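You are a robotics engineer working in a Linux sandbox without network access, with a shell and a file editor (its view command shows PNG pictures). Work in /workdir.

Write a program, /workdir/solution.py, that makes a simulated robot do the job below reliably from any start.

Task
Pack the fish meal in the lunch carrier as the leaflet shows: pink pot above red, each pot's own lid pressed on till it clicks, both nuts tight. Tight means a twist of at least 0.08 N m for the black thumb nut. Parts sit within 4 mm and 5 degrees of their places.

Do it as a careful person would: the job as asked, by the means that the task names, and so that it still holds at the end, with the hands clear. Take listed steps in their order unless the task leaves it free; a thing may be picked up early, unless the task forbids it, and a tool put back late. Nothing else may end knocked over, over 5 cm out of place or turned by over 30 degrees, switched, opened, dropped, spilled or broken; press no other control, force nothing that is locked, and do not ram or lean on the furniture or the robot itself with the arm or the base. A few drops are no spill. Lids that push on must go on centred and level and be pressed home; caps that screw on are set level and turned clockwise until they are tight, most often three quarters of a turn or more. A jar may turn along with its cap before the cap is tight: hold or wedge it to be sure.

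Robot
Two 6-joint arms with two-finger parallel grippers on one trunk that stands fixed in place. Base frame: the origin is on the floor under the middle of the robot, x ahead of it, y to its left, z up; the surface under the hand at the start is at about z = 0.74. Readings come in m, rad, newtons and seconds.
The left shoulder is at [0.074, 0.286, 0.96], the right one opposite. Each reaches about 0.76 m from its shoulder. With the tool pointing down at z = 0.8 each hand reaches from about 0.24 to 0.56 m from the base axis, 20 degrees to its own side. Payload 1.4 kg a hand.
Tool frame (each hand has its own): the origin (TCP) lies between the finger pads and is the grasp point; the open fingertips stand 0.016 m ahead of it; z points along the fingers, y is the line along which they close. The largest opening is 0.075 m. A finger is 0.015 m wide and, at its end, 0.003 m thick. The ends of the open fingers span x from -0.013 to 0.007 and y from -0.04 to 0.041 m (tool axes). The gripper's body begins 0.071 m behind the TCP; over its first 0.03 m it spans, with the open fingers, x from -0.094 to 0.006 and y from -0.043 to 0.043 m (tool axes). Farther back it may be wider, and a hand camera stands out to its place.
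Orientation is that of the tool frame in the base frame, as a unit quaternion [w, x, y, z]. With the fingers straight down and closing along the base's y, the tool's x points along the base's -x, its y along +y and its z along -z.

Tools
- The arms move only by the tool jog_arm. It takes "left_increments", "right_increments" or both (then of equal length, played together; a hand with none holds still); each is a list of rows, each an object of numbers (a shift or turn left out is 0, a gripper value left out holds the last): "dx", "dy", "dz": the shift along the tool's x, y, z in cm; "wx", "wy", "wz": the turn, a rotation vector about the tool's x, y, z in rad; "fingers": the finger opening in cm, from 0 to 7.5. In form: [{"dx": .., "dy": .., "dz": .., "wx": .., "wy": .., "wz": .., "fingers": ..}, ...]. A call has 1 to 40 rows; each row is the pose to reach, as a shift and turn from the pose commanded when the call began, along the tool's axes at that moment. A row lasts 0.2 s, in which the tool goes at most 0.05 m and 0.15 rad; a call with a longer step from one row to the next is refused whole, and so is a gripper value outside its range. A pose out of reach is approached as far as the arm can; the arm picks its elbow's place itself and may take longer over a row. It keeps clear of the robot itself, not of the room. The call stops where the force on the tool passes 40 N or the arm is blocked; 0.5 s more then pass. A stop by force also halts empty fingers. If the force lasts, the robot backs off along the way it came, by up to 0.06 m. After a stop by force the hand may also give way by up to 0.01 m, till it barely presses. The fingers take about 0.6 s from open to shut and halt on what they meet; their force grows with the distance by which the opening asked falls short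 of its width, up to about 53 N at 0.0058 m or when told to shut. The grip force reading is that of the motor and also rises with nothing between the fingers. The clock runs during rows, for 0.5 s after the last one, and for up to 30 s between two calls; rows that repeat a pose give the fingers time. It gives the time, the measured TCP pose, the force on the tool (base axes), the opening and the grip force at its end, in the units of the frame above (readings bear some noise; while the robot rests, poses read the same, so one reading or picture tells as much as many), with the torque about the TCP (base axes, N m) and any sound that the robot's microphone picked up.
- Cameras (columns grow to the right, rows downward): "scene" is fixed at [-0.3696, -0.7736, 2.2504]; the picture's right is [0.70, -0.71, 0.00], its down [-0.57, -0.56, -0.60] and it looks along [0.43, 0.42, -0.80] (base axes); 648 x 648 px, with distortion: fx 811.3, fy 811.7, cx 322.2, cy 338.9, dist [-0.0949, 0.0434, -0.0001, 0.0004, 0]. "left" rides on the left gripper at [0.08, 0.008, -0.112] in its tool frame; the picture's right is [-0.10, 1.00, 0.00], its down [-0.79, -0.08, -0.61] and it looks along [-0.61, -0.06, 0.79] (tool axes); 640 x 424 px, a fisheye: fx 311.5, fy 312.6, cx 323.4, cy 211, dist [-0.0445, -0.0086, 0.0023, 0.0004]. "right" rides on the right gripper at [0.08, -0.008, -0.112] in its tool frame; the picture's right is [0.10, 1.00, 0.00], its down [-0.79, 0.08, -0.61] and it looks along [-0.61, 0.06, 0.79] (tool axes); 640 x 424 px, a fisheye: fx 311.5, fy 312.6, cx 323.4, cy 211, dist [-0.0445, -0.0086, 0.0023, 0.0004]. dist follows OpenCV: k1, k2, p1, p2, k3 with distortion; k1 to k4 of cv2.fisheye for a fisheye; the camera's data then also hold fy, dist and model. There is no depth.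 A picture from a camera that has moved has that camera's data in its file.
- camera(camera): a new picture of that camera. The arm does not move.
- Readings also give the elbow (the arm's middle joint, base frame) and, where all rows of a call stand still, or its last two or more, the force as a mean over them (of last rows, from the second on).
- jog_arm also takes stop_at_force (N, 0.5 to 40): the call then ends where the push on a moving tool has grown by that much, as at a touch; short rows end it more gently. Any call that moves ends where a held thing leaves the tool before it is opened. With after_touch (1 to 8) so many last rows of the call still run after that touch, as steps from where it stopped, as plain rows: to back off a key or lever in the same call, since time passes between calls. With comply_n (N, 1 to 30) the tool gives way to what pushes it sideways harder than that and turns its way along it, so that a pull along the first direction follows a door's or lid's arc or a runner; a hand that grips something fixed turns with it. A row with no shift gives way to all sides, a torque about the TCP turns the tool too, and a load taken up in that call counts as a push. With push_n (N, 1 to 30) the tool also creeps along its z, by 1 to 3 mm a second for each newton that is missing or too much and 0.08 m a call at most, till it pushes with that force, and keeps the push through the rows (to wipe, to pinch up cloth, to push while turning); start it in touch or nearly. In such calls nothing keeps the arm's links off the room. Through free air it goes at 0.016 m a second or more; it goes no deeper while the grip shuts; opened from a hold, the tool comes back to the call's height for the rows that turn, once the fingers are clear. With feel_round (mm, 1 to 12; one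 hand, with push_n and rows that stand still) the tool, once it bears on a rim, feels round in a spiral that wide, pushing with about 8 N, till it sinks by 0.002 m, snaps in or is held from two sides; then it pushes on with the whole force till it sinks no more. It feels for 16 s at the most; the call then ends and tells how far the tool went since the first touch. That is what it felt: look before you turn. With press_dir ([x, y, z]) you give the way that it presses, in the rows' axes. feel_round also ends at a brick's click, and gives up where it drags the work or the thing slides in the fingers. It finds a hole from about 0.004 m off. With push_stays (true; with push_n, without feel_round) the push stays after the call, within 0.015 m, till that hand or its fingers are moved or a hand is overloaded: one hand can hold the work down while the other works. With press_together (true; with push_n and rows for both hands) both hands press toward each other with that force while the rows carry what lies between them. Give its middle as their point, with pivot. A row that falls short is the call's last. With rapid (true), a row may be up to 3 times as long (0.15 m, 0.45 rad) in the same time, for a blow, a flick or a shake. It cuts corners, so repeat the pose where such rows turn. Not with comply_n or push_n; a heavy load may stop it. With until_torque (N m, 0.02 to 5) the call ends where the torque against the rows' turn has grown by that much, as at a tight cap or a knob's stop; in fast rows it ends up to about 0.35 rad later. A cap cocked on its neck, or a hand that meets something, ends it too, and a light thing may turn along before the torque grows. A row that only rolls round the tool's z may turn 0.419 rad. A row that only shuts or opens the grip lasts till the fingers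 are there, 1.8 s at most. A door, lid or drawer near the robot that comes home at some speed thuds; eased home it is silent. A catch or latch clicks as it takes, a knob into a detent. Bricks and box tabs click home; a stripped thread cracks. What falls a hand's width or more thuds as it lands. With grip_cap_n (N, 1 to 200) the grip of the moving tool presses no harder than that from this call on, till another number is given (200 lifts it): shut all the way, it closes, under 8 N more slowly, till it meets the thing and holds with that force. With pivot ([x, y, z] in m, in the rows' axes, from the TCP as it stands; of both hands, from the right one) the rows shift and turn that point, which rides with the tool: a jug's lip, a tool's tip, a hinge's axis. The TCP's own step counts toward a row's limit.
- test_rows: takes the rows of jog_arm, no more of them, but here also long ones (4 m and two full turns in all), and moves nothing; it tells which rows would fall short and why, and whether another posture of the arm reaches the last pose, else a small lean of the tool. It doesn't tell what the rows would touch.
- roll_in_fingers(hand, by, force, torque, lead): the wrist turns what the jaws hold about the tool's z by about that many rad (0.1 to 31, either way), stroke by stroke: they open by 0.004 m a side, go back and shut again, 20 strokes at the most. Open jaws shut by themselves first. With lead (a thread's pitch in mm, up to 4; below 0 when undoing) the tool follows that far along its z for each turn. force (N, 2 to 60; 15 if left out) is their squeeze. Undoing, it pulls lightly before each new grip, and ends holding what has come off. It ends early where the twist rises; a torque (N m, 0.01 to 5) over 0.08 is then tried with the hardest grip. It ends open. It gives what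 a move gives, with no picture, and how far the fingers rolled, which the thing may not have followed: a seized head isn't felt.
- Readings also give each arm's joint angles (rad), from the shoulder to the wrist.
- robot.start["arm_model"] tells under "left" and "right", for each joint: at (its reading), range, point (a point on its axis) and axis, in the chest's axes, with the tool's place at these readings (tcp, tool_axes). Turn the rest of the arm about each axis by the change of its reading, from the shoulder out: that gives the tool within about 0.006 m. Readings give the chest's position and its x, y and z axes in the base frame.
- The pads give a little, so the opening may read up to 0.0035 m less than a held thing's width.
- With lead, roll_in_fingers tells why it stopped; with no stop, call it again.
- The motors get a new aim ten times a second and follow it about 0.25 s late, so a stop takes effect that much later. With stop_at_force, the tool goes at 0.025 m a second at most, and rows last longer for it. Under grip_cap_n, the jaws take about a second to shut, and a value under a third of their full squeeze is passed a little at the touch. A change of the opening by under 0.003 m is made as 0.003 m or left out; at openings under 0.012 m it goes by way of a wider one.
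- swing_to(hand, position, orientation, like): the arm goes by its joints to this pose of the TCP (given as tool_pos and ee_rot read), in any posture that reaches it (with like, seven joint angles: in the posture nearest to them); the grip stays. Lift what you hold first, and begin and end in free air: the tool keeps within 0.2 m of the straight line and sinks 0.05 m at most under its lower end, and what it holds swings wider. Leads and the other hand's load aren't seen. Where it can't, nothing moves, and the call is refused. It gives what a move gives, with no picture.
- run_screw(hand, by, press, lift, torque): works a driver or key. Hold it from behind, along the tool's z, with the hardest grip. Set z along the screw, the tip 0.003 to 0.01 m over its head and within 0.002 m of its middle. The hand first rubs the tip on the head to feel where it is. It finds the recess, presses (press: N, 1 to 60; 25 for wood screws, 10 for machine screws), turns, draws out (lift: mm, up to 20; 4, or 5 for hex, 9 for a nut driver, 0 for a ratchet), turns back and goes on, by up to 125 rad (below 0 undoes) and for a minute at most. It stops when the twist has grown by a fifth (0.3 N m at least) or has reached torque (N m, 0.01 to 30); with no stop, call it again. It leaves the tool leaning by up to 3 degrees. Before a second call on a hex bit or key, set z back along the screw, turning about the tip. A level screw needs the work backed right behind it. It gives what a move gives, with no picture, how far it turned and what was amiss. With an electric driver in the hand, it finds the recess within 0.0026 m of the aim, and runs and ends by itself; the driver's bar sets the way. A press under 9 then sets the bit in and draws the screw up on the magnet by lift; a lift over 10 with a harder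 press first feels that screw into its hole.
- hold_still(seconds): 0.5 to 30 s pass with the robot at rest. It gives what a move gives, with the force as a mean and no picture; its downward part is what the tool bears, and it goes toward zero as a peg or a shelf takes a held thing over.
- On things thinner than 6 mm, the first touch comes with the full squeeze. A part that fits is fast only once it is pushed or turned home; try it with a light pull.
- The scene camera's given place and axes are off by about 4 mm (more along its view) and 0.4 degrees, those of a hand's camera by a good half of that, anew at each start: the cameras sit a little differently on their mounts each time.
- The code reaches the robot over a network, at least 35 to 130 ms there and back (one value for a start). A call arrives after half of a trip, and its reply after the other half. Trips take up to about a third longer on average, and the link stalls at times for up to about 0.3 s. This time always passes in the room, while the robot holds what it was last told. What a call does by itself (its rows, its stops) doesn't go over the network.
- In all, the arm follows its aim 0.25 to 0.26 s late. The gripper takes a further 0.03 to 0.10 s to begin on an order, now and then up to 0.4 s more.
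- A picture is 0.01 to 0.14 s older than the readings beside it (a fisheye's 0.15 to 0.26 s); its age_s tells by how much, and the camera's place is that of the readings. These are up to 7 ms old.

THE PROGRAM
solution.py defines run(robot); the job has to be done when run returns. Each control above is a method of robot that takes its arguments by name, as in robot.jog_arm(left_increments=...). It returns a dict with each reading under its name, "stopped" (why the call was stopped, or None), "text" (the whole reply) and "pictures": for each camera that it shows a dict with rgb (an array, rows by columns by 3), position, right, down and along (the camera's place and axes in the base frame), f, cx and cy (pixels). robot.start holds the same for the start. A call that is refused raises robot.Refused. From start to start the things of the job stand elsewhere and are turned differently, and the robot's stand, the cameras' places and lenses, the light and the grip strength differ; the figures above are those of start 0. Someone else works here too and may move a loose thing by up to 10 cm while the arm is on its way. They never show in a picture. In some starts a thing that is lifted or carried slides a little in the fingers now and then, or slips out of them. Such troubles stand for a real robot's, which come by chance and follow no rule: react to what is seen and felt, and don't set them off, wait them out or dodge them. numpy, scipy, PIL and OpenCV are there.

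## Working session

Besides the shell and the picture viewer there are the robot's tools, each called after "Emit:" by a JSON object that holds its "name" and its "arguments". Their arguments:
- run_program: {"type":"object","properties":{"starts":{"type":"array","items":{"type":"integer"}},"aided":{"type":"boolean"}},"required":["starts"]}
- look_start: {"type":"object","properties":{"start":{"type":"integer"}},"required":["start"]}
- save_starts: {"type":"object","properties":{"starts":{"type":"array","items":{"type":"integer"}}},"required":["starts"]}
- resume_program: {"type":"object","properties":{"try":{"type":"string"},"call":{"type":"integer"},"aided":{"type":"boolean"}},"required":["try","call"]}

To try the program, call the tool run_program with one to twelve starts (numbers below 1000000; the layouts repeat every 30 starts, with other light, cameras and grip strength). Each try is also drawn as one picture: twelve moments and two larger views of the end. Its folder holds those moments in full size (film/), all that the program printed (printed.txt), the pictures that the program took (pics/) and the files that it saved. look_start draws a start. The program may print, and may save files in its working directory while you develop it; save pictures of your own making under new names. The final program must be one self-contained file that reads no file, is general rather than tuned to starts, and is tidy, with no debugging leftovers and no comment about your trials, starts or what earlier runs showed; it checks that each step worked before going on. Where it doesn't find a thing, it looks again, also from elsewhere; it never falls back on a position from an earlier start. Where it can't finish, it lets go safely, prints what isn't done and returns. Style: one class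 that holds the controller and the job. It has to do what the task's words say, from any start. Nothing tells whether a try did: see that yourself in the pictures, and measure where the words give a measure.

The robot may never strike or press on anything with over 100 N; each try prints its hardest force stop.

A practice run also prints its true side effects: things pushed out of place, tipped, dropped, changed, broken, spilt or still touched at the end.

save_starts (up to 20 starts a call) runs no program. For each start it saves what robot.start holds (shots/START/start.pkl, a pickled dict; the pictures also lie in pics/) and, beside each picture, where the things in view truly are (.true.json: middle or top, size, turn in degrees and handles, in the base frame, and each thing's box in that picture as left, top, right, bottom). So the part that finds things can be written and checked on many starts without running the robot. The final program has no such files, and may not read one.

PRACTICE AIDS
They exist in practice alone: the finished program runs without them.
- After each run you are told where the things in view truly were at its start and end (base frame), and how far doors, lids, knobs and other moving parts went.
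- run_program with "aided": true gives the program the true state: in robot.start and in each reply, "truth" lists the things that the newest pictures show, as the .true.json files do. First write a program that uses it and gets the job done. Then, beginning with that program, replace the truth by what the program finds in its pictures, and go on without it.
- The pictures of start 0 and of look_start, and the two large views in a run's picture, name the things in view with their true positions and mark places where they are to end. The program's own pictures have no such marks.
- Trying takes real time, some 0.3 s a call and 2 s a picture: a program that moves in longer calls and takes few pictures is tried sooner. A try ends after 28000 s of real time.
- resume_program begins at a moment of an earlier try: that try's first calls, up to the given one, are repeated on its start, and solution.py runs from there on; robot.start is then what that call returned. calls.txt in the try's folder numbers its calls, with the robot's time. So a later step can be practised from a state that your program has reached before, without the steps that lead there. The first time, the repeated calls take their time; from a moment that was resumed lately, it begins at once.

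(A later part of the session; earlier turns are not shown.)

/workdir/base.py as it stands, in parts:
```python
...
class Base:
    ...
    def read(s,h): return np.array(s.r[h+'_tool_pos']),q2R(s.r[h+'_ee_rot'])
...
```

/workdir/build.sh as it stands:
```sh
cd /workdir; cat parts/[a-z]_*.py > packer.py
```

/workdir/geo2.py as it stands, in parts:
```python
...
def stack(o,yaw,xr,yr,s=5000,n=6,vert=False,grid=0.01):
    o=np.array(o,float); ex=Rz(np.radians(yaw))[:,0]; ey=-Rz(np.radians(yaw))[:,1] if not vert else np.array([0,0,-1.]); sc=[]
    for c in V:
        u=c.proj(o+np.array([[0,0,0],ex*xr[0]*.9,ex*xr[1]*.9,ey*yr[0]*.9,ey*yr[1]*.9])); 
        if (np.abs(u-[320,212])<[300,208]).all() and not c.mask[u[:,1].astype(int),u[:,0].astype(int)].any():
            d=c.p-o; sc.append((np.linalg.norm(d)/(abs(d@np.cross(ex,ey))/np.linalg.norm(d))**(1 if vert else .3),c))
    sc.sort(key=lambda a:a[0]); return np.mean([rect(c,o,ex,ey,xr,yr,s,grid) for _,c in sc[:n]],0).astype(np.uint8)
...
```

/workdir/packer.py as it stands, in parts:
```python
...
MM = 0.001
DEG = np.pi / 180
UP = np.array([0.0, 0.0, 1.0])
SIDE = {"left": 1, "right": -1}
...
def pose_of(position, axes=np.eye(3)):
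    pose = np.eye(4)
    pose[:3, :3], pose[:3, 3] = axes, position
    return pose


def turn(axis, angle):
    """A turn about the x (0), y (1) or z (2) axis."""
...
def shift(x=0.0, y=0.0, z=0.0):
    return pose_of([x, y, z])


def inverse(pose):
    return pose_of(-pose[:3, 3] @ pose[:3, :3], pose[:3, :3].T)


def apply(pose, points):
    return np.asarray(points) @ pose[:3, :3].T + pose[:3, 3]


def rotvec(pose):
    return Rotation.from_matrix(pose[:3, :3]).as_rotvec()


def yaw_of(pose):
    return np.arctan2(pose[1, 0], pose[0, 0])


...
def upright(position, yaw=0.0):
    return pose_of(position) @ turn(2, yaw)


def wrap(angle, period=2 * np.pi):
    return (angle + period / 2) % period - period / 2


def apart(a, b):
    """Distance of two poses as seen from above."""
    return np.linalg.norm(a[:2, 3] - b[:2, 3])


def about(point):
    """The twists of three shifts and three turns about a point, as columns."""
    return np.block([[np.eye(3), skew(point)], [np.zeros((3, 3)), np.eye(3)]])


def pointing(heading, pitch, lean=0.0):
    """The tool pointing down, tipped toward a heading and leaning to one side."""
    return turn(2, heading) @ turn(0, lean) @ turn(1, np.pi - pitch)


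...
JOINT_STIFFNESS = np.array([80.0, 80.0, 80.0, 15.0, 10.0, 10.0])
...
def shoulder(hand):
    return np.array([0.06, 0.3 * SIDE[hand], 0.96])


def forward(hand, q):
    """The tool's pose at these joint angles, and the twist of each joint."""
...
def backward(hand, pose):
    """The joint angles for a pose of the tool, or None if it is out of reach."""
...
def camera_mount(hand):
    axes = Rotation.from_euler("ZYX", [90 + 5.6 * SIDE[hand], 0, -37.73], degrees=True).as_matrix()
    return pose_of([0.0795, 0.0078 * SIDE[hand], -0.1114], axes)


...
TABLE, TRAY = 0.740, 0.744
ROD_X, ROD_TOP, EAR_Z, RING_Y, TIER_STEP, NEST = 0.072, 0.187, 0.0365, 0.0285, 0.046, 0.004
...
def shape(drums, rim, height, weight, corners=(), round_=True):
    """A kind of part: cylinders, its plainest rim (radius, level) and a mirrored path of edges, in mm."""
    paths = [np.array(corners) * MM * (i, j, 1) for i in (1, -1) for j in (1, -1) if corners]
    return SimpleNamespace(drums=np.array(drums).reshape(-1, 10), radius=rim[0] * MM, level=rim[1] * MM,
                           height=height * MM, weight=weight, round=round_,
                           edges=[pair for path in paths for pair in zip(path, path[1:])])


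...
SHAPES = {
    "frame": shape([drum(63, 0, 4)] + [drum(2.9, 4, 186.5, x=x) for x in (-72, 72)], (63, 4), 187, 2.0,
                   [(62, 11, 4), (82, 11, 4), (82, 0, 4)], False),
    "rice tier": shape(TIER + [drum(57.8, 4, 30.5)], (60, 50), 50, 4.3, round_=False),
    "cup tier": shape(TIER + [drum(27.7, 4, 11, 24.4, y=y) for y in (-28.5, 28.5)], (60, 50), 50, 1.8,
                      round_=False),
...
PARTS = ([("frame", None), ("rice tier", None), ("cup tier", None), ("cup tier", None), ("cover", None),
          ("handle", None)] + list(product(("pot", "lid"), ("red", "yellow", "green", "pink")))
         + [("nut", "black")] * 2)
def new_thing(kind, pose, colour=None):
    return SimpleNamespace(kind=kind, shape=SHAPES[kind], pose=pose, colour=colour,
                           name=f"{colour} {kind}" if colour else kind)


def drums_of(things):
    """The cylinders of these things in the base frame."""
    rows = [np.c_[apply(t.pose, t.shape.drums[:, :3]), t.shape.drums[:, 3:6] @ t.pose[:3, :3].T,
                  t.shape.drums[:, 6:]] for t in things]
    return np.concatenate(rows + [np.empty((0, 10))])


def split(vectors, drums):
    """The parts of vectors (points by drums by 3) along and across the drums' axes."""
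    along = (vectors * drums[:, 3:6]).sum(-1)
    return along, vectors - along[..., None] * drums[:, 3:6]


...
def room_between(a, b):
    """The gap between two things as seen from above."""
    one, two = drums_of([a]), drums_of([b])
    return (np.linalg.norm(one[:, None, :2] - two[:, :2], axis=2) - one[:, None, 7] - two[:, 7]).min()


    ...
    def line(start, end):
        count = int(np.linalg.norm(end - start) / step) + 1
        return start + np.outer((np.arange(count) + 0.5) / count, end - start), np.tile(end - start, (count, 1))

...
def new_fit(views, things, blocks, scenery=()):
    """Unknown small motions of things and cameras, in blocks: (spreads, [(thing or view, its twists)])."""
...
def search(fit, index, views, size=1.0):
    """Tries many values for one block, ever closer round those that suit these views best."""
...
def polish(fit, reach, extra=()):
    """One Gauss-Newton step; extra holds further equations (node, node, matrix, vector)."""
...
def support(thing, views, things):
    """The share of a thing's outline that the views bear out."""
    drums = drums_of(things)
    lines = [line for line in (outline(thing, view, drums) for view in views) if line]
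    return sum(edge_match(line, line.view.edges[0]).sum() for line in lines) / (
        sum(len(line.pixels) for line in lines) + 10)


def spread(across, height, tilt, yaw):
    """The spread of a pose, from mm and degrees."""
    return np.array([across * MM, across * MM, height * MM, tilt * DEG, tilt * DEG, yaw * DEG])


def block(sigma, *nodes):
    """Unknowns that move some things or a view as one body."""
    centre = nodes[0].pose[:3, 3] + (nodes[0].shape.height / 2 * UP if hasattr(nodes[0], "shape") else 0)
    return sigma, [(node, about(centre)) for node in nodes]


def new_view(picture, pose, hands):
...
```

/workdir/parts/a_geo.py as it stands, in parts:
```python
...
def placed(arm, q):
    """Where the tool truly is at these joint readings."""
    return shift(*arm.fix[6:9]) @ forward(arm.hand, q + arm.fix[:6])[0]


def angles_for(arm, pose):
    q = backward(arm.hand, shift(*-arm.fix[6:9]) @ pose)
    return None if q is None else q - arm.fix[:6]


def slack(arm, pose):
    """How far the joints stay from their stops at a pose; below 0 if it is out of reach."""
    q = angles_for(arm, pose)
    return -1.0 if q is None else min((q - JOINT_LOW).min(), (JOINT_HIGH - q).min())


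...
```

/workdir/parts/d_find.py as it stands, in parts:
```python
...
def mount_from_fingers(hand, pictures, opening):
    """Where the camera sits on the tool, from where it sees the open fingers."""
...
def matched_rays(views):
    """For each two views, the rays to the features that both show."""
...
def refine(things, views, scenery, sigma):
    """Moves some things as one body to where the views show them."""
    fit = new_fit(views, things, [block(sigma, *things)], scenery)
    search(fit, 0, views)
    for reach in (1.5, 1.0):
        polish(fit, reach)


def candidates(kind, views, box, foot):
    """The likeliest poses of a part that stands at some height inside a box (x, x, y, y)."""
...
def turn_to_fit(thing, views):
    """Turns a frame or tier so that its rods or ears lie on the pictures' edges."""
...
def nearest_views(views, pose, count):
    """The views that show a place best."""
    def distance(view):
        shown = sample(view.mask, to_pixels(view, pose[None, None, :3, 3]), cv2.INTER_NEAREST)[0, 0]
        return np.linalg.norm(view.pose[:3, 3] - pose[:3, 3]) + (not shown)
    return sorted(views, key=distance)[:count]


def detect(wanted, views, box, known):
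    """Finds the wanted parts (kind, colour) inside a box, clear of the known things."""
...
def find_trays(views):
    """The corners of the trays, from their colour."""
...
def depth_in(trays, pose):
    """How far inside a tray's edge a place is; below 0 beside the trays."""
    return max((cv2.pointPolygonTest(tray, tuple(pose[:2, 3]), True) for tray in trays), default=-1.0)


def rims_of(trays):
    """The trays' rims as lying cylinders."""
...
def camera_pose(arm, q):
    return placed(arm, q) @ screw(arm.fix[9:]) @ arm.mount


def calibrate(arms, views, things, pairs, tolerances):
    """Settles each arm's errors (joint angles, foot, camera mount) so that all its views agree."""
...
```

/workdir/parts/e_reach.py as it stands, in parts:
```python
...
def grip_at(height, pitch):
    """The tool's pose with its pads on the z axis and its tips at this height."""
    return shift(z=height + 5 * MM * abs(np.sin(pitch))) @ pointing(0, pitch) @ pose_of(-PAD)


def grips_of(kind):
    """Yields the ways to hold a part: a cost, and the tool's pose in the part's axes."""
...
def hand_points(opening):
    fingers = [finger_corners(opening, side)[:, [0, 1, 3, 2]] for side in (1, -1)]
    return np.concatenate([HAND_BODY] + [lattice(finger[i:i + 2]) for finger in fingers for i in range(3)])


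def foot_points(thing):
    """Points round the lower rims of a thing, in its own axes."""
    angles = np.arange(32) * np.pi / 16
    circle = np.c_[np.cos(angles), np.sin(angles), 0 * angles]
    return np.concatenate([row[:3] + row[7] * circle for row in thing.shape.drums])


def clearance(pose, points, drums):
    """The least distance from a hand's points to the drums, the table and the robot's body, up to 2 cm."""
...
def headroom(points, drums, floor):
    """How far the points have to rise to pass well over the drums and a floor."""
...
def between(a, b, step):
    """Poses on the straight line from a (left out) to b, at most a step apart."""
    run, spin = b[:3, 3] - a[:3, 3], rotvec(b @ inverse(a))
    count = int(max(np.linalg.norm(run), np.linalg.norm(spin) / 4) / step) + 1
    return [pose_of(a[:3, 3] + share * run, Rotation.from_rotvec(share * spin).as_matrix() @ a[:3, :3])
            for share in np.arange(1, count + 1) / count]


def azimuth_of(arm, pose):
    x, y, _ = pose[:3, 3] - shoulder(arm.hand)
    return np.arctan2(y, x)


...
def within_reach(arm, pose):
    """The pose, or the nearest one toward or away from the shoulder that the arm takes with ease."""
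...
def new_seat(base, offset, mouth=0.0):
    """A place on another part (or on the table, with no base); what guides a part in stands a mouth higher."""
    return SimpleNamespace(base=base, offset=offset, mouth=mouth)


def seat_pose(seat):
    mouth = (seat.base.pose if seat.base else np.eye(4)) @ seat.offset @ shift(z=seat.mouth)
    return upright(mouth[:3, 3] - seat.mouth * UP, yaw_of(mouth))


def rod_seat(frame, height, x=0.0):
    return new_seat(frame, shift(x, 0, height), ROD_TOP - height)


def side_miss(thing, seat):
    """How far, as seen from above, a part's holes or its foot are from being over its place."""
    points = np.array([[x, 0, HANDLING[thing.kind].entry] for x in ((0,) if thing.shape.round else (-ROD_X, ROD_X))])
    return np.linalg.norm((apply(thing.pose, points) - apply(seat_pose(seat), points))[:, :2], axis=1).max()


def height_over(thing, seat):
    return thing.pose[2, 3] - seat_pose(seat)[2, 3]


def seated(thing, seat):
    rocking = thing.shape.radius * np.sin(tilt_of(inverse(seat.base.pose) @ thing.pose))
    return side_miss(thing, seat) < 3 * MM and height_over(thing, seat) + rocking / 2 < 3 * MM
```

```bash
cd /workdir; python - <<'E'
p='/workdir/parts/b_shapes.py'; s=open(p).read()
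s=s.replace('''    return SimpleNamespace(kind=kind, shape=SHAPES[kind], pose=pose, colour=colour,
                           name=f"{colour} {kind}" if colour else kind)''','''    """A part on the table. It gets a seat once it is packed, and counts as lost when it isn't where it was."""
    return SimpleNamespace(identity=object(), kind=kind, shape=SHAPES[kind], pose=pose, colour=colour,
                           name=f"{colour} {kind}" if colour else kind, seat=None, lost=False)''')
open(p,'w').write(s)
E
cat >> parts/d_find.py <<'E'


def locate(views, group, target, held, tool, scenery):
    """Settles a group of things and a held one in the first view's frame; a second view sees them from aside."""
    blocks = [block(spread(3, 2, 0.4, 2 if group[0].seat else 0.5), *group)] if group else []
    blocks += [block(spread(0.6, 0.6, 0.3, 0.5) if t.seat else spread(2.5, 1.5, 2 if t.shape.round else 0.5, 2), t)
               for t in group]
    sought = [0] * bool(group)
    if held:
        slip = (2.5, 0.7, 2.5, 0.7, 2.5, 0.7) if held.shape.round else (3, 1, 3, 2.5, 2, 3)
        sought.append(len(blocks))
        blocks.append((np.multiply(slip, np.repeat([MM, DEG], 3)),
                       [(held, about(apply(tool, PAD)) @ np.kron(np.eye(2), tool[:3, :3]))]))
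    blocks += [block(spread(3, 3, 0.6, 0.6), view) for view in views[1:]]
    fit = new_fit(views, group + [held] * bool(held), blocks, scenery)
    for index in sought:
        search(fit, index, views[:1])
    if views[1:]:
        for index in [len(blocks) - 1] + sought:
            search(fit, index, views)
    if target and not target.seat:
        search(fit, 1 + group.index(target), views)
    for reach in (1.5, 1.0, 0.7, 0.7):
        polish(fit, reach)
E
cat > parts/f_job.py <<'E'


# ---------------------------------------------------------------- the controller and the job

WORKTOP = (0.17, 0.82, -0.62, 0.62)
# For the left hand, mirrored for the right: x, y, z, and heading, pitch and lean in degrees.
LOOKOUTS = ((0.32, 0.32, 0.98, 0, 0, 0), (0.29, 0.33, 0.95, -80, 5, 10), (0.42, 0.38, 0.92, -55, 25, 0),
            (0.42, 0.33, 0.93, 5, 18, 0), (0.36, 0.32, 0.89, -20, 38, 0), (0.34, 0.22, 0.98, 65, 8, -12),
            (0.33, 0.13, 1.0, 5, 14, 10), (0.33, 0.15, 0.99, -45, 15, -10))
WATCH = (0.0, 0.24, 0.99, -10, 0, -35)
CARRIER_X, CARRIER_YAW = 0.34, -47 * DEG
FIRST_TIER, HANDLE_LEVEL, LOOSE_NUT, TIGHT_NUT = 0.008, 0.167, 0.178, 0.1715
SEEN = 0.3
ATTEMPTS = 7


def lookout(arm, row):
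    x, y, z, heading, pitch, lean = row
    side = SIDE[arm.hand]
    return shift(x, side * y, z) @ pointing(side * heading * DEG, pitch * DEG, side * lean * DEG)


class LunchPacker:
    """Drives both arms and packs the carrier. A step that goes wrong raises RuntimeError and is tried again."""

    def __init__(self, robot):
        self.robot = robot
        self.troubles = (RuntimeError, robot.Refused)
        self.arms = {hand: SimpleNamespace(hand=hand, fix=np.zeros(15), mount=camera_mount(hand), trim=np.zeros(6),
                                           load=(0.0, PAD), held=None) for hand in SIDE}
        self.things, self.stack, self.trays, self.clicked = [], [], [], False
        self.undone = [f"{colour} {kind}" if colour else kind for kind, colour in PARTS]
        self.note(robot.start)

    # -------- the arms

    def note(self, reading):
        for hand, arm in self.arms.items():
            axes = Rotation.from_quat(np.roll(reading[f"{hand}_ee_rot"], -1)).as_matrix()
            q = backward(hand, pose_of(reading[f"{hand}_tool_pos"], axes))
            arm.q = np.delete(reading[f"{hand}_joint angles"], 2) if q is None else q
            arm.width = reading[f"{hand}_gripper_width"]

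    def call(self, control, **arguments):
        reply = getattr(self.robot, control)(**arguments)
        self.clicked |= any(sound in reply["text"] for sound in ("snap", "click"))
        if "left_tool_pos" in reply:
            self.note(reply)
        return reply

    def other(self, arm):
        return self.arms["left" if arm.hand == "right" else "right"]

    def tool(self, arm):
        return placed(arm, arm.q)

    def take_over(self, arm):
        """Commands the pose that the arm is in, so that later rows start from a known command."""
        arm.sent, arm.aim, arm.trim = arm.q, self.tool(arm), np.zeros(6)
        pose = forward(arm.hand, arm.sent)[0]
        self.call("swing_to", hand=arm.hand, position=pose[:3, 3].tolist(),
                  orientation=np.roll(Rotation.from_matrix(pose[:3, :3]).as_quat(), 1).tolist())

    def command(self, arm, pose):
        """The joint command under which the soft joints come to a pose and bear the arm's load there."""
        q = angles_for(arm, pose)
        if q is None:
            raise RuntimeError("a pose is out of reach")
        tool, twists = forward(arm.hand, q)
        force = arm.load[0] * UP
        return q + arm.trim + twists.T @ np.r_[force, np.cross(apply(tool, arm.load[1]), force)] / JOINT_STIFFNESS

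    def rows(self, arm, commands, **fingers):
        """Joint commands as the arguments of jog_arm."""
        origin = inverse(forward(arm.hand, arm.sent)[0])
        steps = [origin @ forward(arm.hand, q)[0] for q in commands]
        names = ("dx", "dy", "dz", "wx", "wy", "wz")
        return {f"{arm.hand}_increments": [dict(zip(names, np.r_[100 * step[:3, 3], rotvec(step)].tolist()), **fingers)
                                           for step in steps]}

    def play(self, arm, commands, fingers=None, **options):
        reply = self.call("jog_arm", **self.rows(arm, commands, **fingers or {}), **options)
        arm.sent = commands[-1]
        if reply["stopped"] or "out of reach" in reply["text"]:
            raise RuntimeError(reply["stopped"] or "the arm fell short of a pose")

    def move(self, arm, *poses, step=0.03):
        """Goes through poses on straight lines."""
        way, commands = [arm.aim], [arm.sent]
        for pose in poses:
            way += between(way[-1], pose, step)
        for q in [self.command(arm, pose) for pose in way[1:]]:
            count = len(between(forward(arm.hand, commands[-1])[0], forward(arm.hand, q)[0], 0.034))
            commands.extend(np.linspace(commands[-1], q, count + 1)[1:])
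        arm.aim = way[-1]
        for first in range(1, len(commands), 40):
            self.play(arm, commands[first:first + 40])

    def set_fingers(self, arm, opening, squeeze=200):
        self.play(arm, [arm.sent] * 2, {"fingers": 100 * opening}, grip_cap_n=squeeze)

    def correct(self, arm, pose):
        """Trims the command by part of what the joints lack to a pose."""
        q = angles_for(arm, pose)
        if q is not None:
            arm.trim = np.clip(arm.trim + 0.6 * (q - arm.q), -0.04, 0.04)

    def home_in(self, arm, pose, tolerance=0.6 * MM):
        """Goes to a pose and trims until the readings agree with it. Gives the distance that is left."""
        for remaining in range(6, -1, -1):
            self.move(arm, pose, step=0.015)
            error = self.tool(arm)[:3, 3] - pose[:3, 3]
            twist = np.linalg.norm(rotvec(self.tool(arm) @ inverse(pose)))
            if not remaining or max(np.linalg.norm(error * (1, 1, 0.5)), twist / 12) < tolerance:
                return np.linalg.norm(error)
            self.correct(arm, pose)

    def steer(self, arm, goal, step):
        """Goes up or down in short moves, keeping to the line. Tells whether nothing held the hand back."""
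        for pose in between(arm.aim, goal, step):
            self.move(arm, pose)
            lag = self.tool(arm)[2, 3] - pose[2, 3]
            if lag > 0.011:
                return False
            self.correct(arm, shift(z=lag) @ pose)
        return True

    def route(self, arm, goal, floor=0.80):
        """A way to a pose: up, over everything and down. A load stays as low as it can."""
        points = hand_points(arm.width)[::3]
        if arm.held:
            points = np.r_[points, apply(arm.grasp, foot_points(arm.held))]
        drums = drums_of([thing for thing in self.things if thing is not arm.held])
        height = (min if arm.held else max)(arm.aim[2, 3], goal[2, 3])
        way = [within_reach(arm, pose) for pose in arc(arm, arm.aim, goal, height)]
        for _ in range(2):
            rises = [max(headroom(apply(pose, points), drums, floor), 0) for pose in way]
            way = [within_reach(arm, shift(z=max(rises[max(i - 1, 0):i + 2])) @ pose) for i, pose in enumerate(way)]
        way[0][2, 3], way[-1][2, 3] = max(way[0][2, 3], arm.aim[2, 3]), max(way[-1][2, 3], goal[2, 3])
        return [way[0], *way, way[-1], goal, goal]

    def travel(self, arm, goal, **limits):
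        self.move(arm, *self.route(arm, goal, **limits))

    def reachable(self, arm, pose):
        """Asks the robot whether the arm gets to a pose past the trunk and the other arm."""
        try:
            way = self.route(arm, pose)
            commands = [self.command(arm, step) for step in way[::len(way) // 20 + 1] + [pose]]
            return "every row is in reach" in self.call("test_rows", **self.rows(arm, commands))["text"]
        except self.troubles:
            return False

    def stand_by(self, arm):
        """Takes a hand out of the other's way, to where its camera watches the carrier."""
        pose = lookout(arm, LOOKOUTS[0])
        if self.stack:
            pose = within_reach(arm, shift(*self.stack[0].pose[:2, 3]) @ lookout(arm, WATCH))
        if np.linalg.norm(pose - arm.aim) > 0.02:
            arm.trim = np.zeros(6)
            self.travel(arm, pose)
            self.set_fingers(arm, 0.014)

    # -------- the eyes

    def shoot(self, arm):
        picture = self.call("camera", camera=arm.hand)["pictures"][arm.hand]
        return picture, arm.q, [(self.tool(each), each.width) for each in self.arms.values()]

    def view(self, arm, shot=None):
        picture, q, hands = shot or self.shoot(arm)
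        view = new_view(picture, camera_pose(arm, q), hands)
        view.arm, view.q, view.play = arm, q, np.zeros(6)
        return view

    def survey(self, arm, variant=0):
        """Pictures of this hand's half of the table from all round; each variant looks from elsewhere."""
        shots = []
        self.travel(arm, lookout(arm, LOOKOUTS[0]))
        self.set_fingers(arm, 0.075)
        for row in LOOKOUTS:
            pose = lookout(arm, np.add(row, np.multiply(variant % 3, (0.01, 0.03, 0, 8, 0, 0))))
            self.travel(arm, within_reach(arm, pose))
            shots.append(self.shoot(arm))
        return shots

    def explore(self):
        """Calibrates both arms on their own pictures and finds the trays and all parts."""
        arms, views = list(self.arms.values()), []
        for arm in arms:
            self.take_over(arm)
            self.stand_by(arm)
        for arm in arms:
            shots = self.survey(arm)
            arm.mount = mount_from_fingers(arm.hand, [shot[0] for shot in shots], arm.width)
            views += [self.view(arm, shot) for shot in shots]
            self.travel(arm, lookout(arm, LOOKOUTS[0]))
        pairs = matched_rays(views)
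        calibrate(arms, views, [], pairs, np.maximum(0.04 * 0.7 ** np.arange(14), 0.0012))
        things, self.trays = detect(PARTS, views, WORKTOP, []), find_trays(views)
        if len(things) < len(PARTS) / 2:
            raise RuntimeError("the parts are not to be seen")
        offset = np.median([thing.pose[2, 3] - self.floor_at(thing.pose) for thing in things])
        for arm in arms:
            arm.fix[8] -= offset
        for view in views:
            view.pose = shift(z=-offset) @ view.pose
        for thing in things:
            thing.pose = upright([*thing.pose[:2, 3], self.floor_at(thing.pose)], yaw_of(thing.pose))
        calibrate(arms, views, things, pairs, [0.0012] * 5)
        for arm in arms:
            arm.aim = placed(arm, arm.sent)
        self.things, self.trays = things, find_trays(views)

    def floor_at(self, pose):
        return TRAY if depth_in(self.trays, pose) > 0 else TABLE

    def loose(self):
        return [thing for thing in self.things if not thing.seat]

    def restack(self):
        """Sets the packed parts back where their seats have them."""
        frame = self.stack[0]
        frame.pose = upright(frame.pose[:3, 3], yaw_of(frame.pose))
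        for thing in self.stack[1:]:
            thing.pose = thing.seat.base.pose @ thing.seat.offset

    def look(self, arm, target=None):
        """Measures a target, what stands with it and what the hand holds. Tells how well the target shows."""
        views, group, held = [self.view(arm)], [], arm.held
        if target and self.stack and apart(target.pose, self.stack[0].pose) < 0.085:
            views.append(self.view(self.other(arm)))
            self.restack()
            group = self.stack + [target] * (not target.seat)
        elif target:
            near = sorted(self.loose(), key=lambda thing: apart(thing.pose, target.pose))[:4]
            group = [t for t in near if t is not held and apart(t.pose, target.pose) < 0.13]
        if held:
            if held.shape.round:
                arm.grasp[:3, :3] = arm.grip[:3, :3].T
            held.pose = self.tool(arm) @ arm.grasp
        scenery = [thing for thing in self.things if thing not in group and thing is not held]
        locate(views, group, target, held, self.tool(arm), scenery)
        if held:
            arm.grasp = inverse(self.tool(arm)) @ held.pose
        return support(target or held, views, self.things)

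    def confirm(self, arm, target):
        if self.look(arm, target) < SEEN:
            (self.stack[0] if target.seat else target).lost = True
            raise RuntimeError(f"the {target.name} is not where it was")

    def find_again(self, arm, variant):
        """Surveys one half of the table anew and finds what has moved or has not been seen yet."""
        views = [self.view(arm, shot) for shot in self.survey(arm, variant)]
        if self.stack and self.stack[0].lost:
            self.find_carrier(views)
        for thing in self.loose():
            if not thing.lost and thing.pose[1, 3] * SIDE[arm.hand] > 0:
                near, others = nearest_views(views, thing.pose, 5), [t for t in self.things if t is not thing]
                refine([thing], near, others, spread(2, 2, 0.3, 1.5))
                thing.lost = support(thing, near, self.things) < SEEN
        known, wanted = [thing for thing in self.things if thing.seat or not thing.lost], list(PARTS)
        for thing in known:
            wanted.remove((thing.kind, thing.colour))
        for found in detect(wanted, views, WORKTOP, known):
            thing = next((t for t in self.loose() if t.lost and t.name == found.name), None)
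            if thing:
                thing.pose, thing.lost = found.pose, False
            else:
                self.things.append(found)

    def find_carrier(self, views):
        frame = self.stack[0]
        top = [thing for thing in self.stack if thing.shape.radius > 0.05][-1]
        (x, y), yaw, guesses = frame.pose[:2, 3], yaw_of(frame.pose), []
        for pose in candidates(top.kind, views, (x - 0.13, x + 0.13, y - 0.13, y + 0.13), top.pose[2, 3])[:4]:
            frame.pose, near = upright([*pose[:2, 3], TABLE]), nearest_views(views, pose, 5)
            turn_to_fit(frame, near)
            frame.pose = upright(frame.pose[:3, 3], yaw + wrap(yaw_of(frame.pose) - yaw, np.pi))
            self.restack()
            refine(self.stack, near, self.loose(), spread(3, 2, 0.3, 2))
            guesses.append((support(top, near, self.things), frame.pose))
        score, frame.pose = max(guesses, key=lambda guess: guess[0])
        frame.lost = score < SEEN
        self.restack()

    # -------- picking and placing

    def plan(self, arm, thing, seats, obstacles):
        """The best way for a hand to take a part to one of some seats, or None."""
        how, here = HANDLING[thing.kind], upright(thing.pose[:3, 3], yaw_of(thing.pose))
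        drums = np.r_[drums_of([t for t in obstacles if t is not thing]), rims_of(self.trays)]
        spins = [turn(2, angle * DEG) for angle in range(0, 360, 10 if thing.shape.round else 180)]
        taking, leaving = hand_points(how.opening), hand_points(how.parting)

        def cost(pose, points, rise):
            ease = min(slack(arm, pose), slack(arm, shift(z=rise) @ pose))
            room = clearance(pose, points, drums) if ease > 0.12 else 0
            if room < MM:
                return np.inf
            return (max(3.5 - 10 * ease, 0) ** 2 + max(3 - room / 0.004, 0) ** 2
                    + 0.3 * angles_for(arm, pose)[5] ** 2)

        options, best = [], np.inf
        for price, grip in sorted(grips_of(thing.kind), key=lambda entry: entry[0]):
            if price > best + 1:
                break
            takes = [(cost(here @ spin @ grip, taking, 0.03), spin) for spin in spins]
            takes = [take for take in takes if take[0] < np.inf]
            if not takes:
                continue
            leaves = [(cost(seat_pose(seat) @ spin @ grip, leaving, max(seat.mouth - how.entry, 0) + how.hover),
                       spin, seat) for seat in seats for spin in spins]
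            rest, end, seat = min(leaves, key=lambda leave: leave[0])
            for first, spin in takes * bool(rest < np.inf):
                best = min(best, price + first + rest)
                options.append(SimpleNamespace(
                    cost=price + first + rest, hand=arm.hand, grip=spin @ grip, pose=here @ spin @ grip,
                    seat=new_seat(seat.base, seat.offset @ end @ inverse(spin), seat.mouth)))
        options.sort(key=lambda option: option.cost)
        return next((option for option in options[:25] if self.reachable(arm, option.pose)), None)

    def holds(self, arm, thing):
        return arm.width > MM and abs(arm.width - HANDLING[thing.kind].width) < 3.5 * MM

    def pick(self, arm, thing, grip):
        how = HANDLING[thing.kind]
        depth = thing.shape.height - how.tips

        def above(height):
            return upright(thing.pose[:3, 3] + height * UP, yaw_of(thing.pose)) @ grip

        arm.trim = np.zeros(6)
        self.travel(arm, within_reach(arm, above(depth + 0.04)))
        self.set_fingers(arm, how.opening)
        self.confirm(arm, thing)
        self.home_in(arm, above(depth + 0.008), 1.5 * MM)
        self.confirm(arm, thing)
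        if not self.steer(arm, above(0), 0.006) or self.home_in(arm, above(0), MM) > 4 * MM:
            raise RuntimeError(f"the fingers don't get down round the {thing.name}")
        self.confirm(arm, thing)
        self.set_fingers(arm, 0, how.squeeze)
        if not self.holds(arm, thing):
            raise RuntimeError(f"the fingers missed the {thing.name}")
        arm.held, arm.grip, arm.grasp = thing, grip, inverse(self.tool(arm)) @ thing.pose
        arm.origin = new_seat(None, upright(thing.pose[:3, 3], yaw_of(thing.pose)))
        arm.load = thing.shape.weight, arm.grasp[:3, 3]
        self.move(arm, shift(z=0.02) @ arm.aim, shift(z=0.02) @ arm.aim, step=0.008)
        if not self.holds(arm, thing) or self.look(arm) < SEEN:
            raise RuntimeError(f"the {thing.name} is not in the fingers as it should be")

    def over(self, arm, seat, height):
        """The tool's pose that has the held part at a height over its seat."""
        return shift(z=height) @ seat_pose(seat) @ inverse(arm.grasp)

    def set_down(self, arm, seat):
        floor = TRAY + 0.014 if arm.held.kind == "frame" else 0.80
        self.travel(arm, self.over(arm, seat, 0.02), floor=floor)
        self.look(arm)
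        self.home_in(arm, self.over(arm, seat, 0.01), 1.5 * MM)
        self.steer(arm, self.over(arm, seat, -0.009), 0.004)
        thing = self.let_go(arm)
        thing.pose = upright([*thing.pose[:2, 3], seat.offset[2, 3]], yaw_of(thing.pose))
        self.confirm(arm, thing)

    def insert(self, arm, seat):
        """Lines the held part up over its seat by sight, lowers it and sees that it went in."""
        thing, how = arm.held, HANDLING[arm.held.kind]
        entry = seat.mouth - how.entry
        self.travel(arm, self.over(arm, seat, entry + how.hover))
        self.confirm(arm, seat.base)
        for _ in range(4):
            for gap in (0.012, 0.007, 0.004, 0.004, 0.004, 0.004):
                self.home_in(arm, self.over(arm, seat, entry + gap), max(0.5 * MM, gap / 10))
                self.confirm(arm, seat.base)
                if gap < 0.005 and side_miss(thing, seat) < 0.6 * MM:
                    break
            down = shift(z=-height_over(thing, seat) - 0.009) @ self.over(arm, seat, height_over(thing, seat))
            if self.steer(arm, shift(z=entry + 0.002) @ down, 0.002):
                self.steer(arm, down, 0.008 if entry > 0.03 else 0.003)
            self.confirm(arm, seat.base)
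            if seated(thing, seat):
                return
            self.steer(arm, self.over(arm, seat, entry + 0.014), 0.01)
            self.confirm(arm, seat.base)
        raise RuntimeError(f"the {thing.name} does not go in")

    def let_go(self, arm):
        """Stops bearing on a part that stands by itself, opens the fingers and lifts them clear of it."""
        thing, how = arm.held, HANDLING[arm.held.kind]
        arm.load = 0.0, PAD
        self.move(arm, shift(z=MM) @ self.tool(arm))
        thing.pose, arm.held = self.tool(arm) @ arm.grasp, None
        self.set_fingers(arm, how.parting)
        self.steer(arm, shift(z=thing.shape.height - how.tips + 0.02) @ arm.aim, 0.008)
        return thing

    def free_seats(self, arm, thing):
        """Flat, empty places within easy reach."""
        spots, others = [], [other for other in self.things if other is not thing]
        for x, y in product(np.arange(0.32, 0.5, 0.015), SIDE[arm.hand] * np.arange(0.04, 0.55, 0.015)):
            pose = upright((x, y, self.floor_at(shift(x, y))), yaw_of(thing.pose))
            depth, reach = depth_in(self.trays, pose), apart(pose, pose_of(shoulder(arm.hand)))
            if depth > -0.08 and abs(depth) > thing.shape.radius + 0.02 and reach < 0.48:
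                room = min(room_between(new_thing(thing.kind, pose), other) for other in others)
                if room > 0.015:
                    spots.append((apart(pose, thing.pose) / 10 - min(room, 0.04), pose))
        return [new_seat(None, pose) for _, pose in sorted(spots, key=lambda spot: spot[0])[:12:2]]

    def make_room(self, arm, thing):
        """Moves a part that no grip takes straight to its seat to a better place, or first what stands in the way."""
        seats = self.free_seats(arm, thing)
        plan = seats and self.plan(arm, thing, seats, self.things)
        if seats and not plan:
            plan = self.plan(arm, thing, seats, self.stack)
            if plan:
                points = hand_points(HANDLING[thing.kind].opening)
                thing = min((other for other in self.loose() if other is not thing),
                            key=lambda other: clearance(plan.pose, points, drums_of([other])))
                seats = self.free_seats(arm, thing)
                plan = seats and self.plan(arm, thing, seats, self.things)
        if not plan:
            raise RuntimeError(f"no grip reaches the {thing.name}")
        self.pick(arm, thing, plan.grip)
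        self.set_down(arm, plan.seat)

    def recover(self, arm):
        """Frees a hand after a step went wrong: it puts back what it holds, or opens and rises."""
        thing = arm.held
        self.take_over(arm)
        if thing and self.holds(arm, thing):
            self.set_down(arm, arm.origin)
            return
        if thing:
            thing.lost = True
        arm.held, arm.load = None, (0.0, PAD)
        self.set_fingers(arm, min(arm.width + 0.008, 0.075))
        self.move(arm, within_reach(arm, shift(z=0.04) @ arm.aim), step=0.015)

    def persist(self, step, *arguments):
        """Repeats a step until it gives a result."""
        for attempt in range(ATTEMPTS):
            try:
                result = step(attempt, *arguments)
                if result:
                    return result
            except self.troubles as trouble:
                print(f"Trying again: {trouble}")
                self.free_hand()
        raise RuntimeError("a step keeps going wrong")

    def free_hand(self):
        for _ in range(3):
            try:
                return self.recover(self.active)
            except self.troubles as trouble:
                print(f"While freeing the {self.active.hand} hand: {trouble}")
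        raise RuntimeError(f"the {self.active.hand} hand can't be freed")

    def use(self, hand):
        """Gives the work to one hand while the other stands by."""
        arm = self.arms[hand]
        self.active = self.other(arm)
        self.stand_by(self.active)
        self.active = arm
        return arm

    def part(self, kind, colour, hand, attempt):
        """The loose part of this sort that is nearest to the hand's shoulder, looked for again if need be."""
        def choice():
            matching = [t for t in self.loose() if (t.kind, t.colour) == (kind, colour)]
            return min(matching, key=lambda t: apart(t.pose, pose_of(shoulder(hand))), default=None)

        for side in sorted(SIDE, key=lambda side: side != hand) + [None]:
            if choice() and not any(thing.lost for thing in self.stack + [choice()]):
                return choice()
            if side:
                self.find_again(self.use(side), attempt)
        raise RuntimeError(f"the {kind} or the carrier is not to be found")

    # -------- the steps

    def stand_frame(self, attempt):
        """Stands the frame between the trays, where both hands reach over its rods."""
        frame = self.part("frame", None, "left", attempt)
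        others = [thing for thing in self.things if thing is not frame]

        def crowding(spot):
            room = min(room_between(new_thing("frame", spot), other) for other in others)
            return (10 * max(depth_in(self.trays, spot) + 0.09, 0.025 - room, 0)
                    + apart(spot, shift(CARRIER_X)))

        spot = min((upright((CARRIER_X + x, y, TABLE), CARRIER_YAW)
                    for x, y in product((0, 0.02, 0.04), np.arange(-12, 13) * 0.01)), key=crowding)
        if apart(frame.pose, spot) < 0.02 and abs(wrap(yaw_of(frame.pose) - CARRIER_YAW, np.pi)) < 10 * DEG:
            frame.seat = new_seat(None, frame.pose)
            self.stack.append(frame)
            return frame
        plans = [self.plan(arm, frame, [new_seat(None, spot)], self.things) for arm in self.arms.values()]
        if not any(plans):
            raise RuntimeError("no grip reaches the frame")
        plan = min(filter(None, plans), key=lambda plan: plan.cost)
        arm = self.use(plan.hand)
        self.pick(arm, frame, plan.grip)
        self.set_down(arm, plan.seat)
        return None

    def fit_part(self, attempt, kind, colour, seat):
        hand = HANDLING[kind].hand
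        thing = self.part(kind, colour, hand, attempt)
        arm = self.use(hand)
        plan = self.plan(arm, thing, [seat], self.things)
        if not plan:
            self.make_room(arm, thing)
            return None
        self.pick(arm, thing, plan.grip)
        self.insert(arm, plan.seat)
        self.let_go(arm)
        self.confirm(arm, thing)
        if not seated(thing, plan.seat):
            raise RuntimeError(f"the {thing.name} does not sit in its place")
        thing.seat = plan.seat
        self.stack.append(thing)
        return thing

    def press_lid(self, attempt, lid):
        """Presses on a lid's middle with the shut fingertips, ever harder, until it clicks."""
        arm = self.use("right")
        axes = (upright(UP, yaw_of(lid.pose)) @ arm.grip)[:3, :3]

        def over(gap):
            return pose_of(lid.pose[:3, 3] + (lid.shape.height + gap) * UP, axes) @ pose_of(-TIPS)

        self.move(arm, over(0.02))
        self.set_fingers(arm, 0)
        self.confirm(arm, lid)
        self.home_in(arm, over(0.004))
        self.steer(arm, over(-0.005), 0.003)
        self.clicked = False
        for force in range(4, 35, 3):
            arm.load = -force, TIPS
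            self.move(arm, arm.aim, arm.aim)
            if self.clicked:
                break
        arm.load = 0.0, PAD
        self.move(arm, over(0), over(0.02), step=0.01)
        return self.clicked

    def tighten_nut(self, attempt, nut):
        """Turns a nut down its rod, a third of a turn at a time, until it holds the wrist back."""
        arm, how = self.use("right"), HANDLING["nut"]
        sweep, lags = np.linspace(60, -60, 21) * DEG, []

        def at(angle, height=0.0):
            place = nut.pose[:3, 3] + height * UP
            return upright(place, azimuth_of(arm, nut.pose) + angle) @ grip_at(how.tips, how.pitch)

        self.travel(arm, at(sweep[0], 0.03))
        self.set_fingers(arm, how.parting)
        self.confirm(arm, nut)
        self.home_in(arm, at(sweep[0], 0.016), MM)
        self.steer(arm, at(sweep[0]), 0.005)
        for stroke in range(30):
            arm.trim = np.zeros(6)
            if stroke % 3 == 0:
                self.confirm(arm, nut)
            self.move(arm, at(sweep[0]))
            self.set_fingers(arm, 0, 12)
            if not self.holds(arm, nut):
                raise RuntimeError("the fingers missed the nut")
            for angles in np.split(sweep[1:], 4):
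                self.move(arm, *[at(angle, -0.002 * (stroke < 3)) for angle in angles])
                lags.append((arm.sent[5] - arm.q[5]) * JOINT_STIFFNESS[5])
                tight = sum(lag > np.median(lags) + 0.09 for lag in lags[-3:]) > 1
                if tight:
                    break
            self.set_fingers(arm, how.parting)
            if tight:
                self.steer(arm, shift(z=0.035) @ arm.aim, 0.008)
                return True
            nut.seat.offset[2, 3] = max(nut.seat.offset[2, 3] - MM / 3, TIGHT_NUT)
            nut.pose[2, 3] = seat_pose(nut.seat)[2, 3]
            self.move(arm, *map(at, sweep[::-1]))
        raise RuntimeError("the nut does not get tight")

    def add(self, kind, colour, seat, fasten=None):
        thing = self.persist(self.fit_part, kind, colour, seat)
        if fasten:
            self.persist(fasten, thing)
        self.undone.remove(thing.name)
        return thing

    def pack(self):
        """The leaflet's steps, in its order."""
        frame = self.persist(self.stand_frame)
        self.undone.remove("frame")
        self.add("rice tier", None, rod_seat(frame, FIRST_TIER))
        # Each pair of pots is laid out from here, so the second stands over the first: pink over red.
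        corner = pose_of(shoulder("right"))
        for level, colours in ((1, ("yellow", "red")), (2, ("green", "pink"))):
            tier = self.add("cup tier", None, rod_seat(frame, FIRST_TIER + level * TIER_STEP))
            rings = [new_seat(tier, shift(0, y, NEST), 0.007) for y in (RING_Y, -RING_Y)]
            rings.sort(key=lambda ring: -apart(seat_pose(ring), corner))
            pots = [self.add("pot", colour, ring) for colour, ring in zip(colours, rings)]
            for pot in pots[::-1]:
                self.add("lid", pot.colour, new_seat(pot, shift(z=0.026), 0.006), self.press_lid)
        self.add("cover", None, new_seat(tier, shift(z=TIER_STEP), NEST))
        self.add("handle", None, rod_seat(frame, HANDLE_LEVEL))
        for x in (ROD_X, -ROD_X):
            self.add("nut", "black", rod_seat(frame, LOOSE_NUT, x), self.tighten_nut)

    def work(self):
        try:
            self.explore()
            self.pack()
        except self.troubles as trouble:
            print(f"Stopped: {trouble}")
        for arm in self.arms.values():
            try:
                self.travel(arm, lookout(arm, LOOKOUTS[0]))
            except self.troubles as trouble:
                print(f"The {arm.hand} hand stays where it is: {trouble}")
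        print(f"Not done: {', '.join(self.undone)}" if self.undone else "The lunch carrier is packed.")


def run(robot):
    LunchPacker(robot).work()
E
sh build.sh; python -c "import packer"; wc packer.py
```

```text
 1525  8975 73461 packer.py
```

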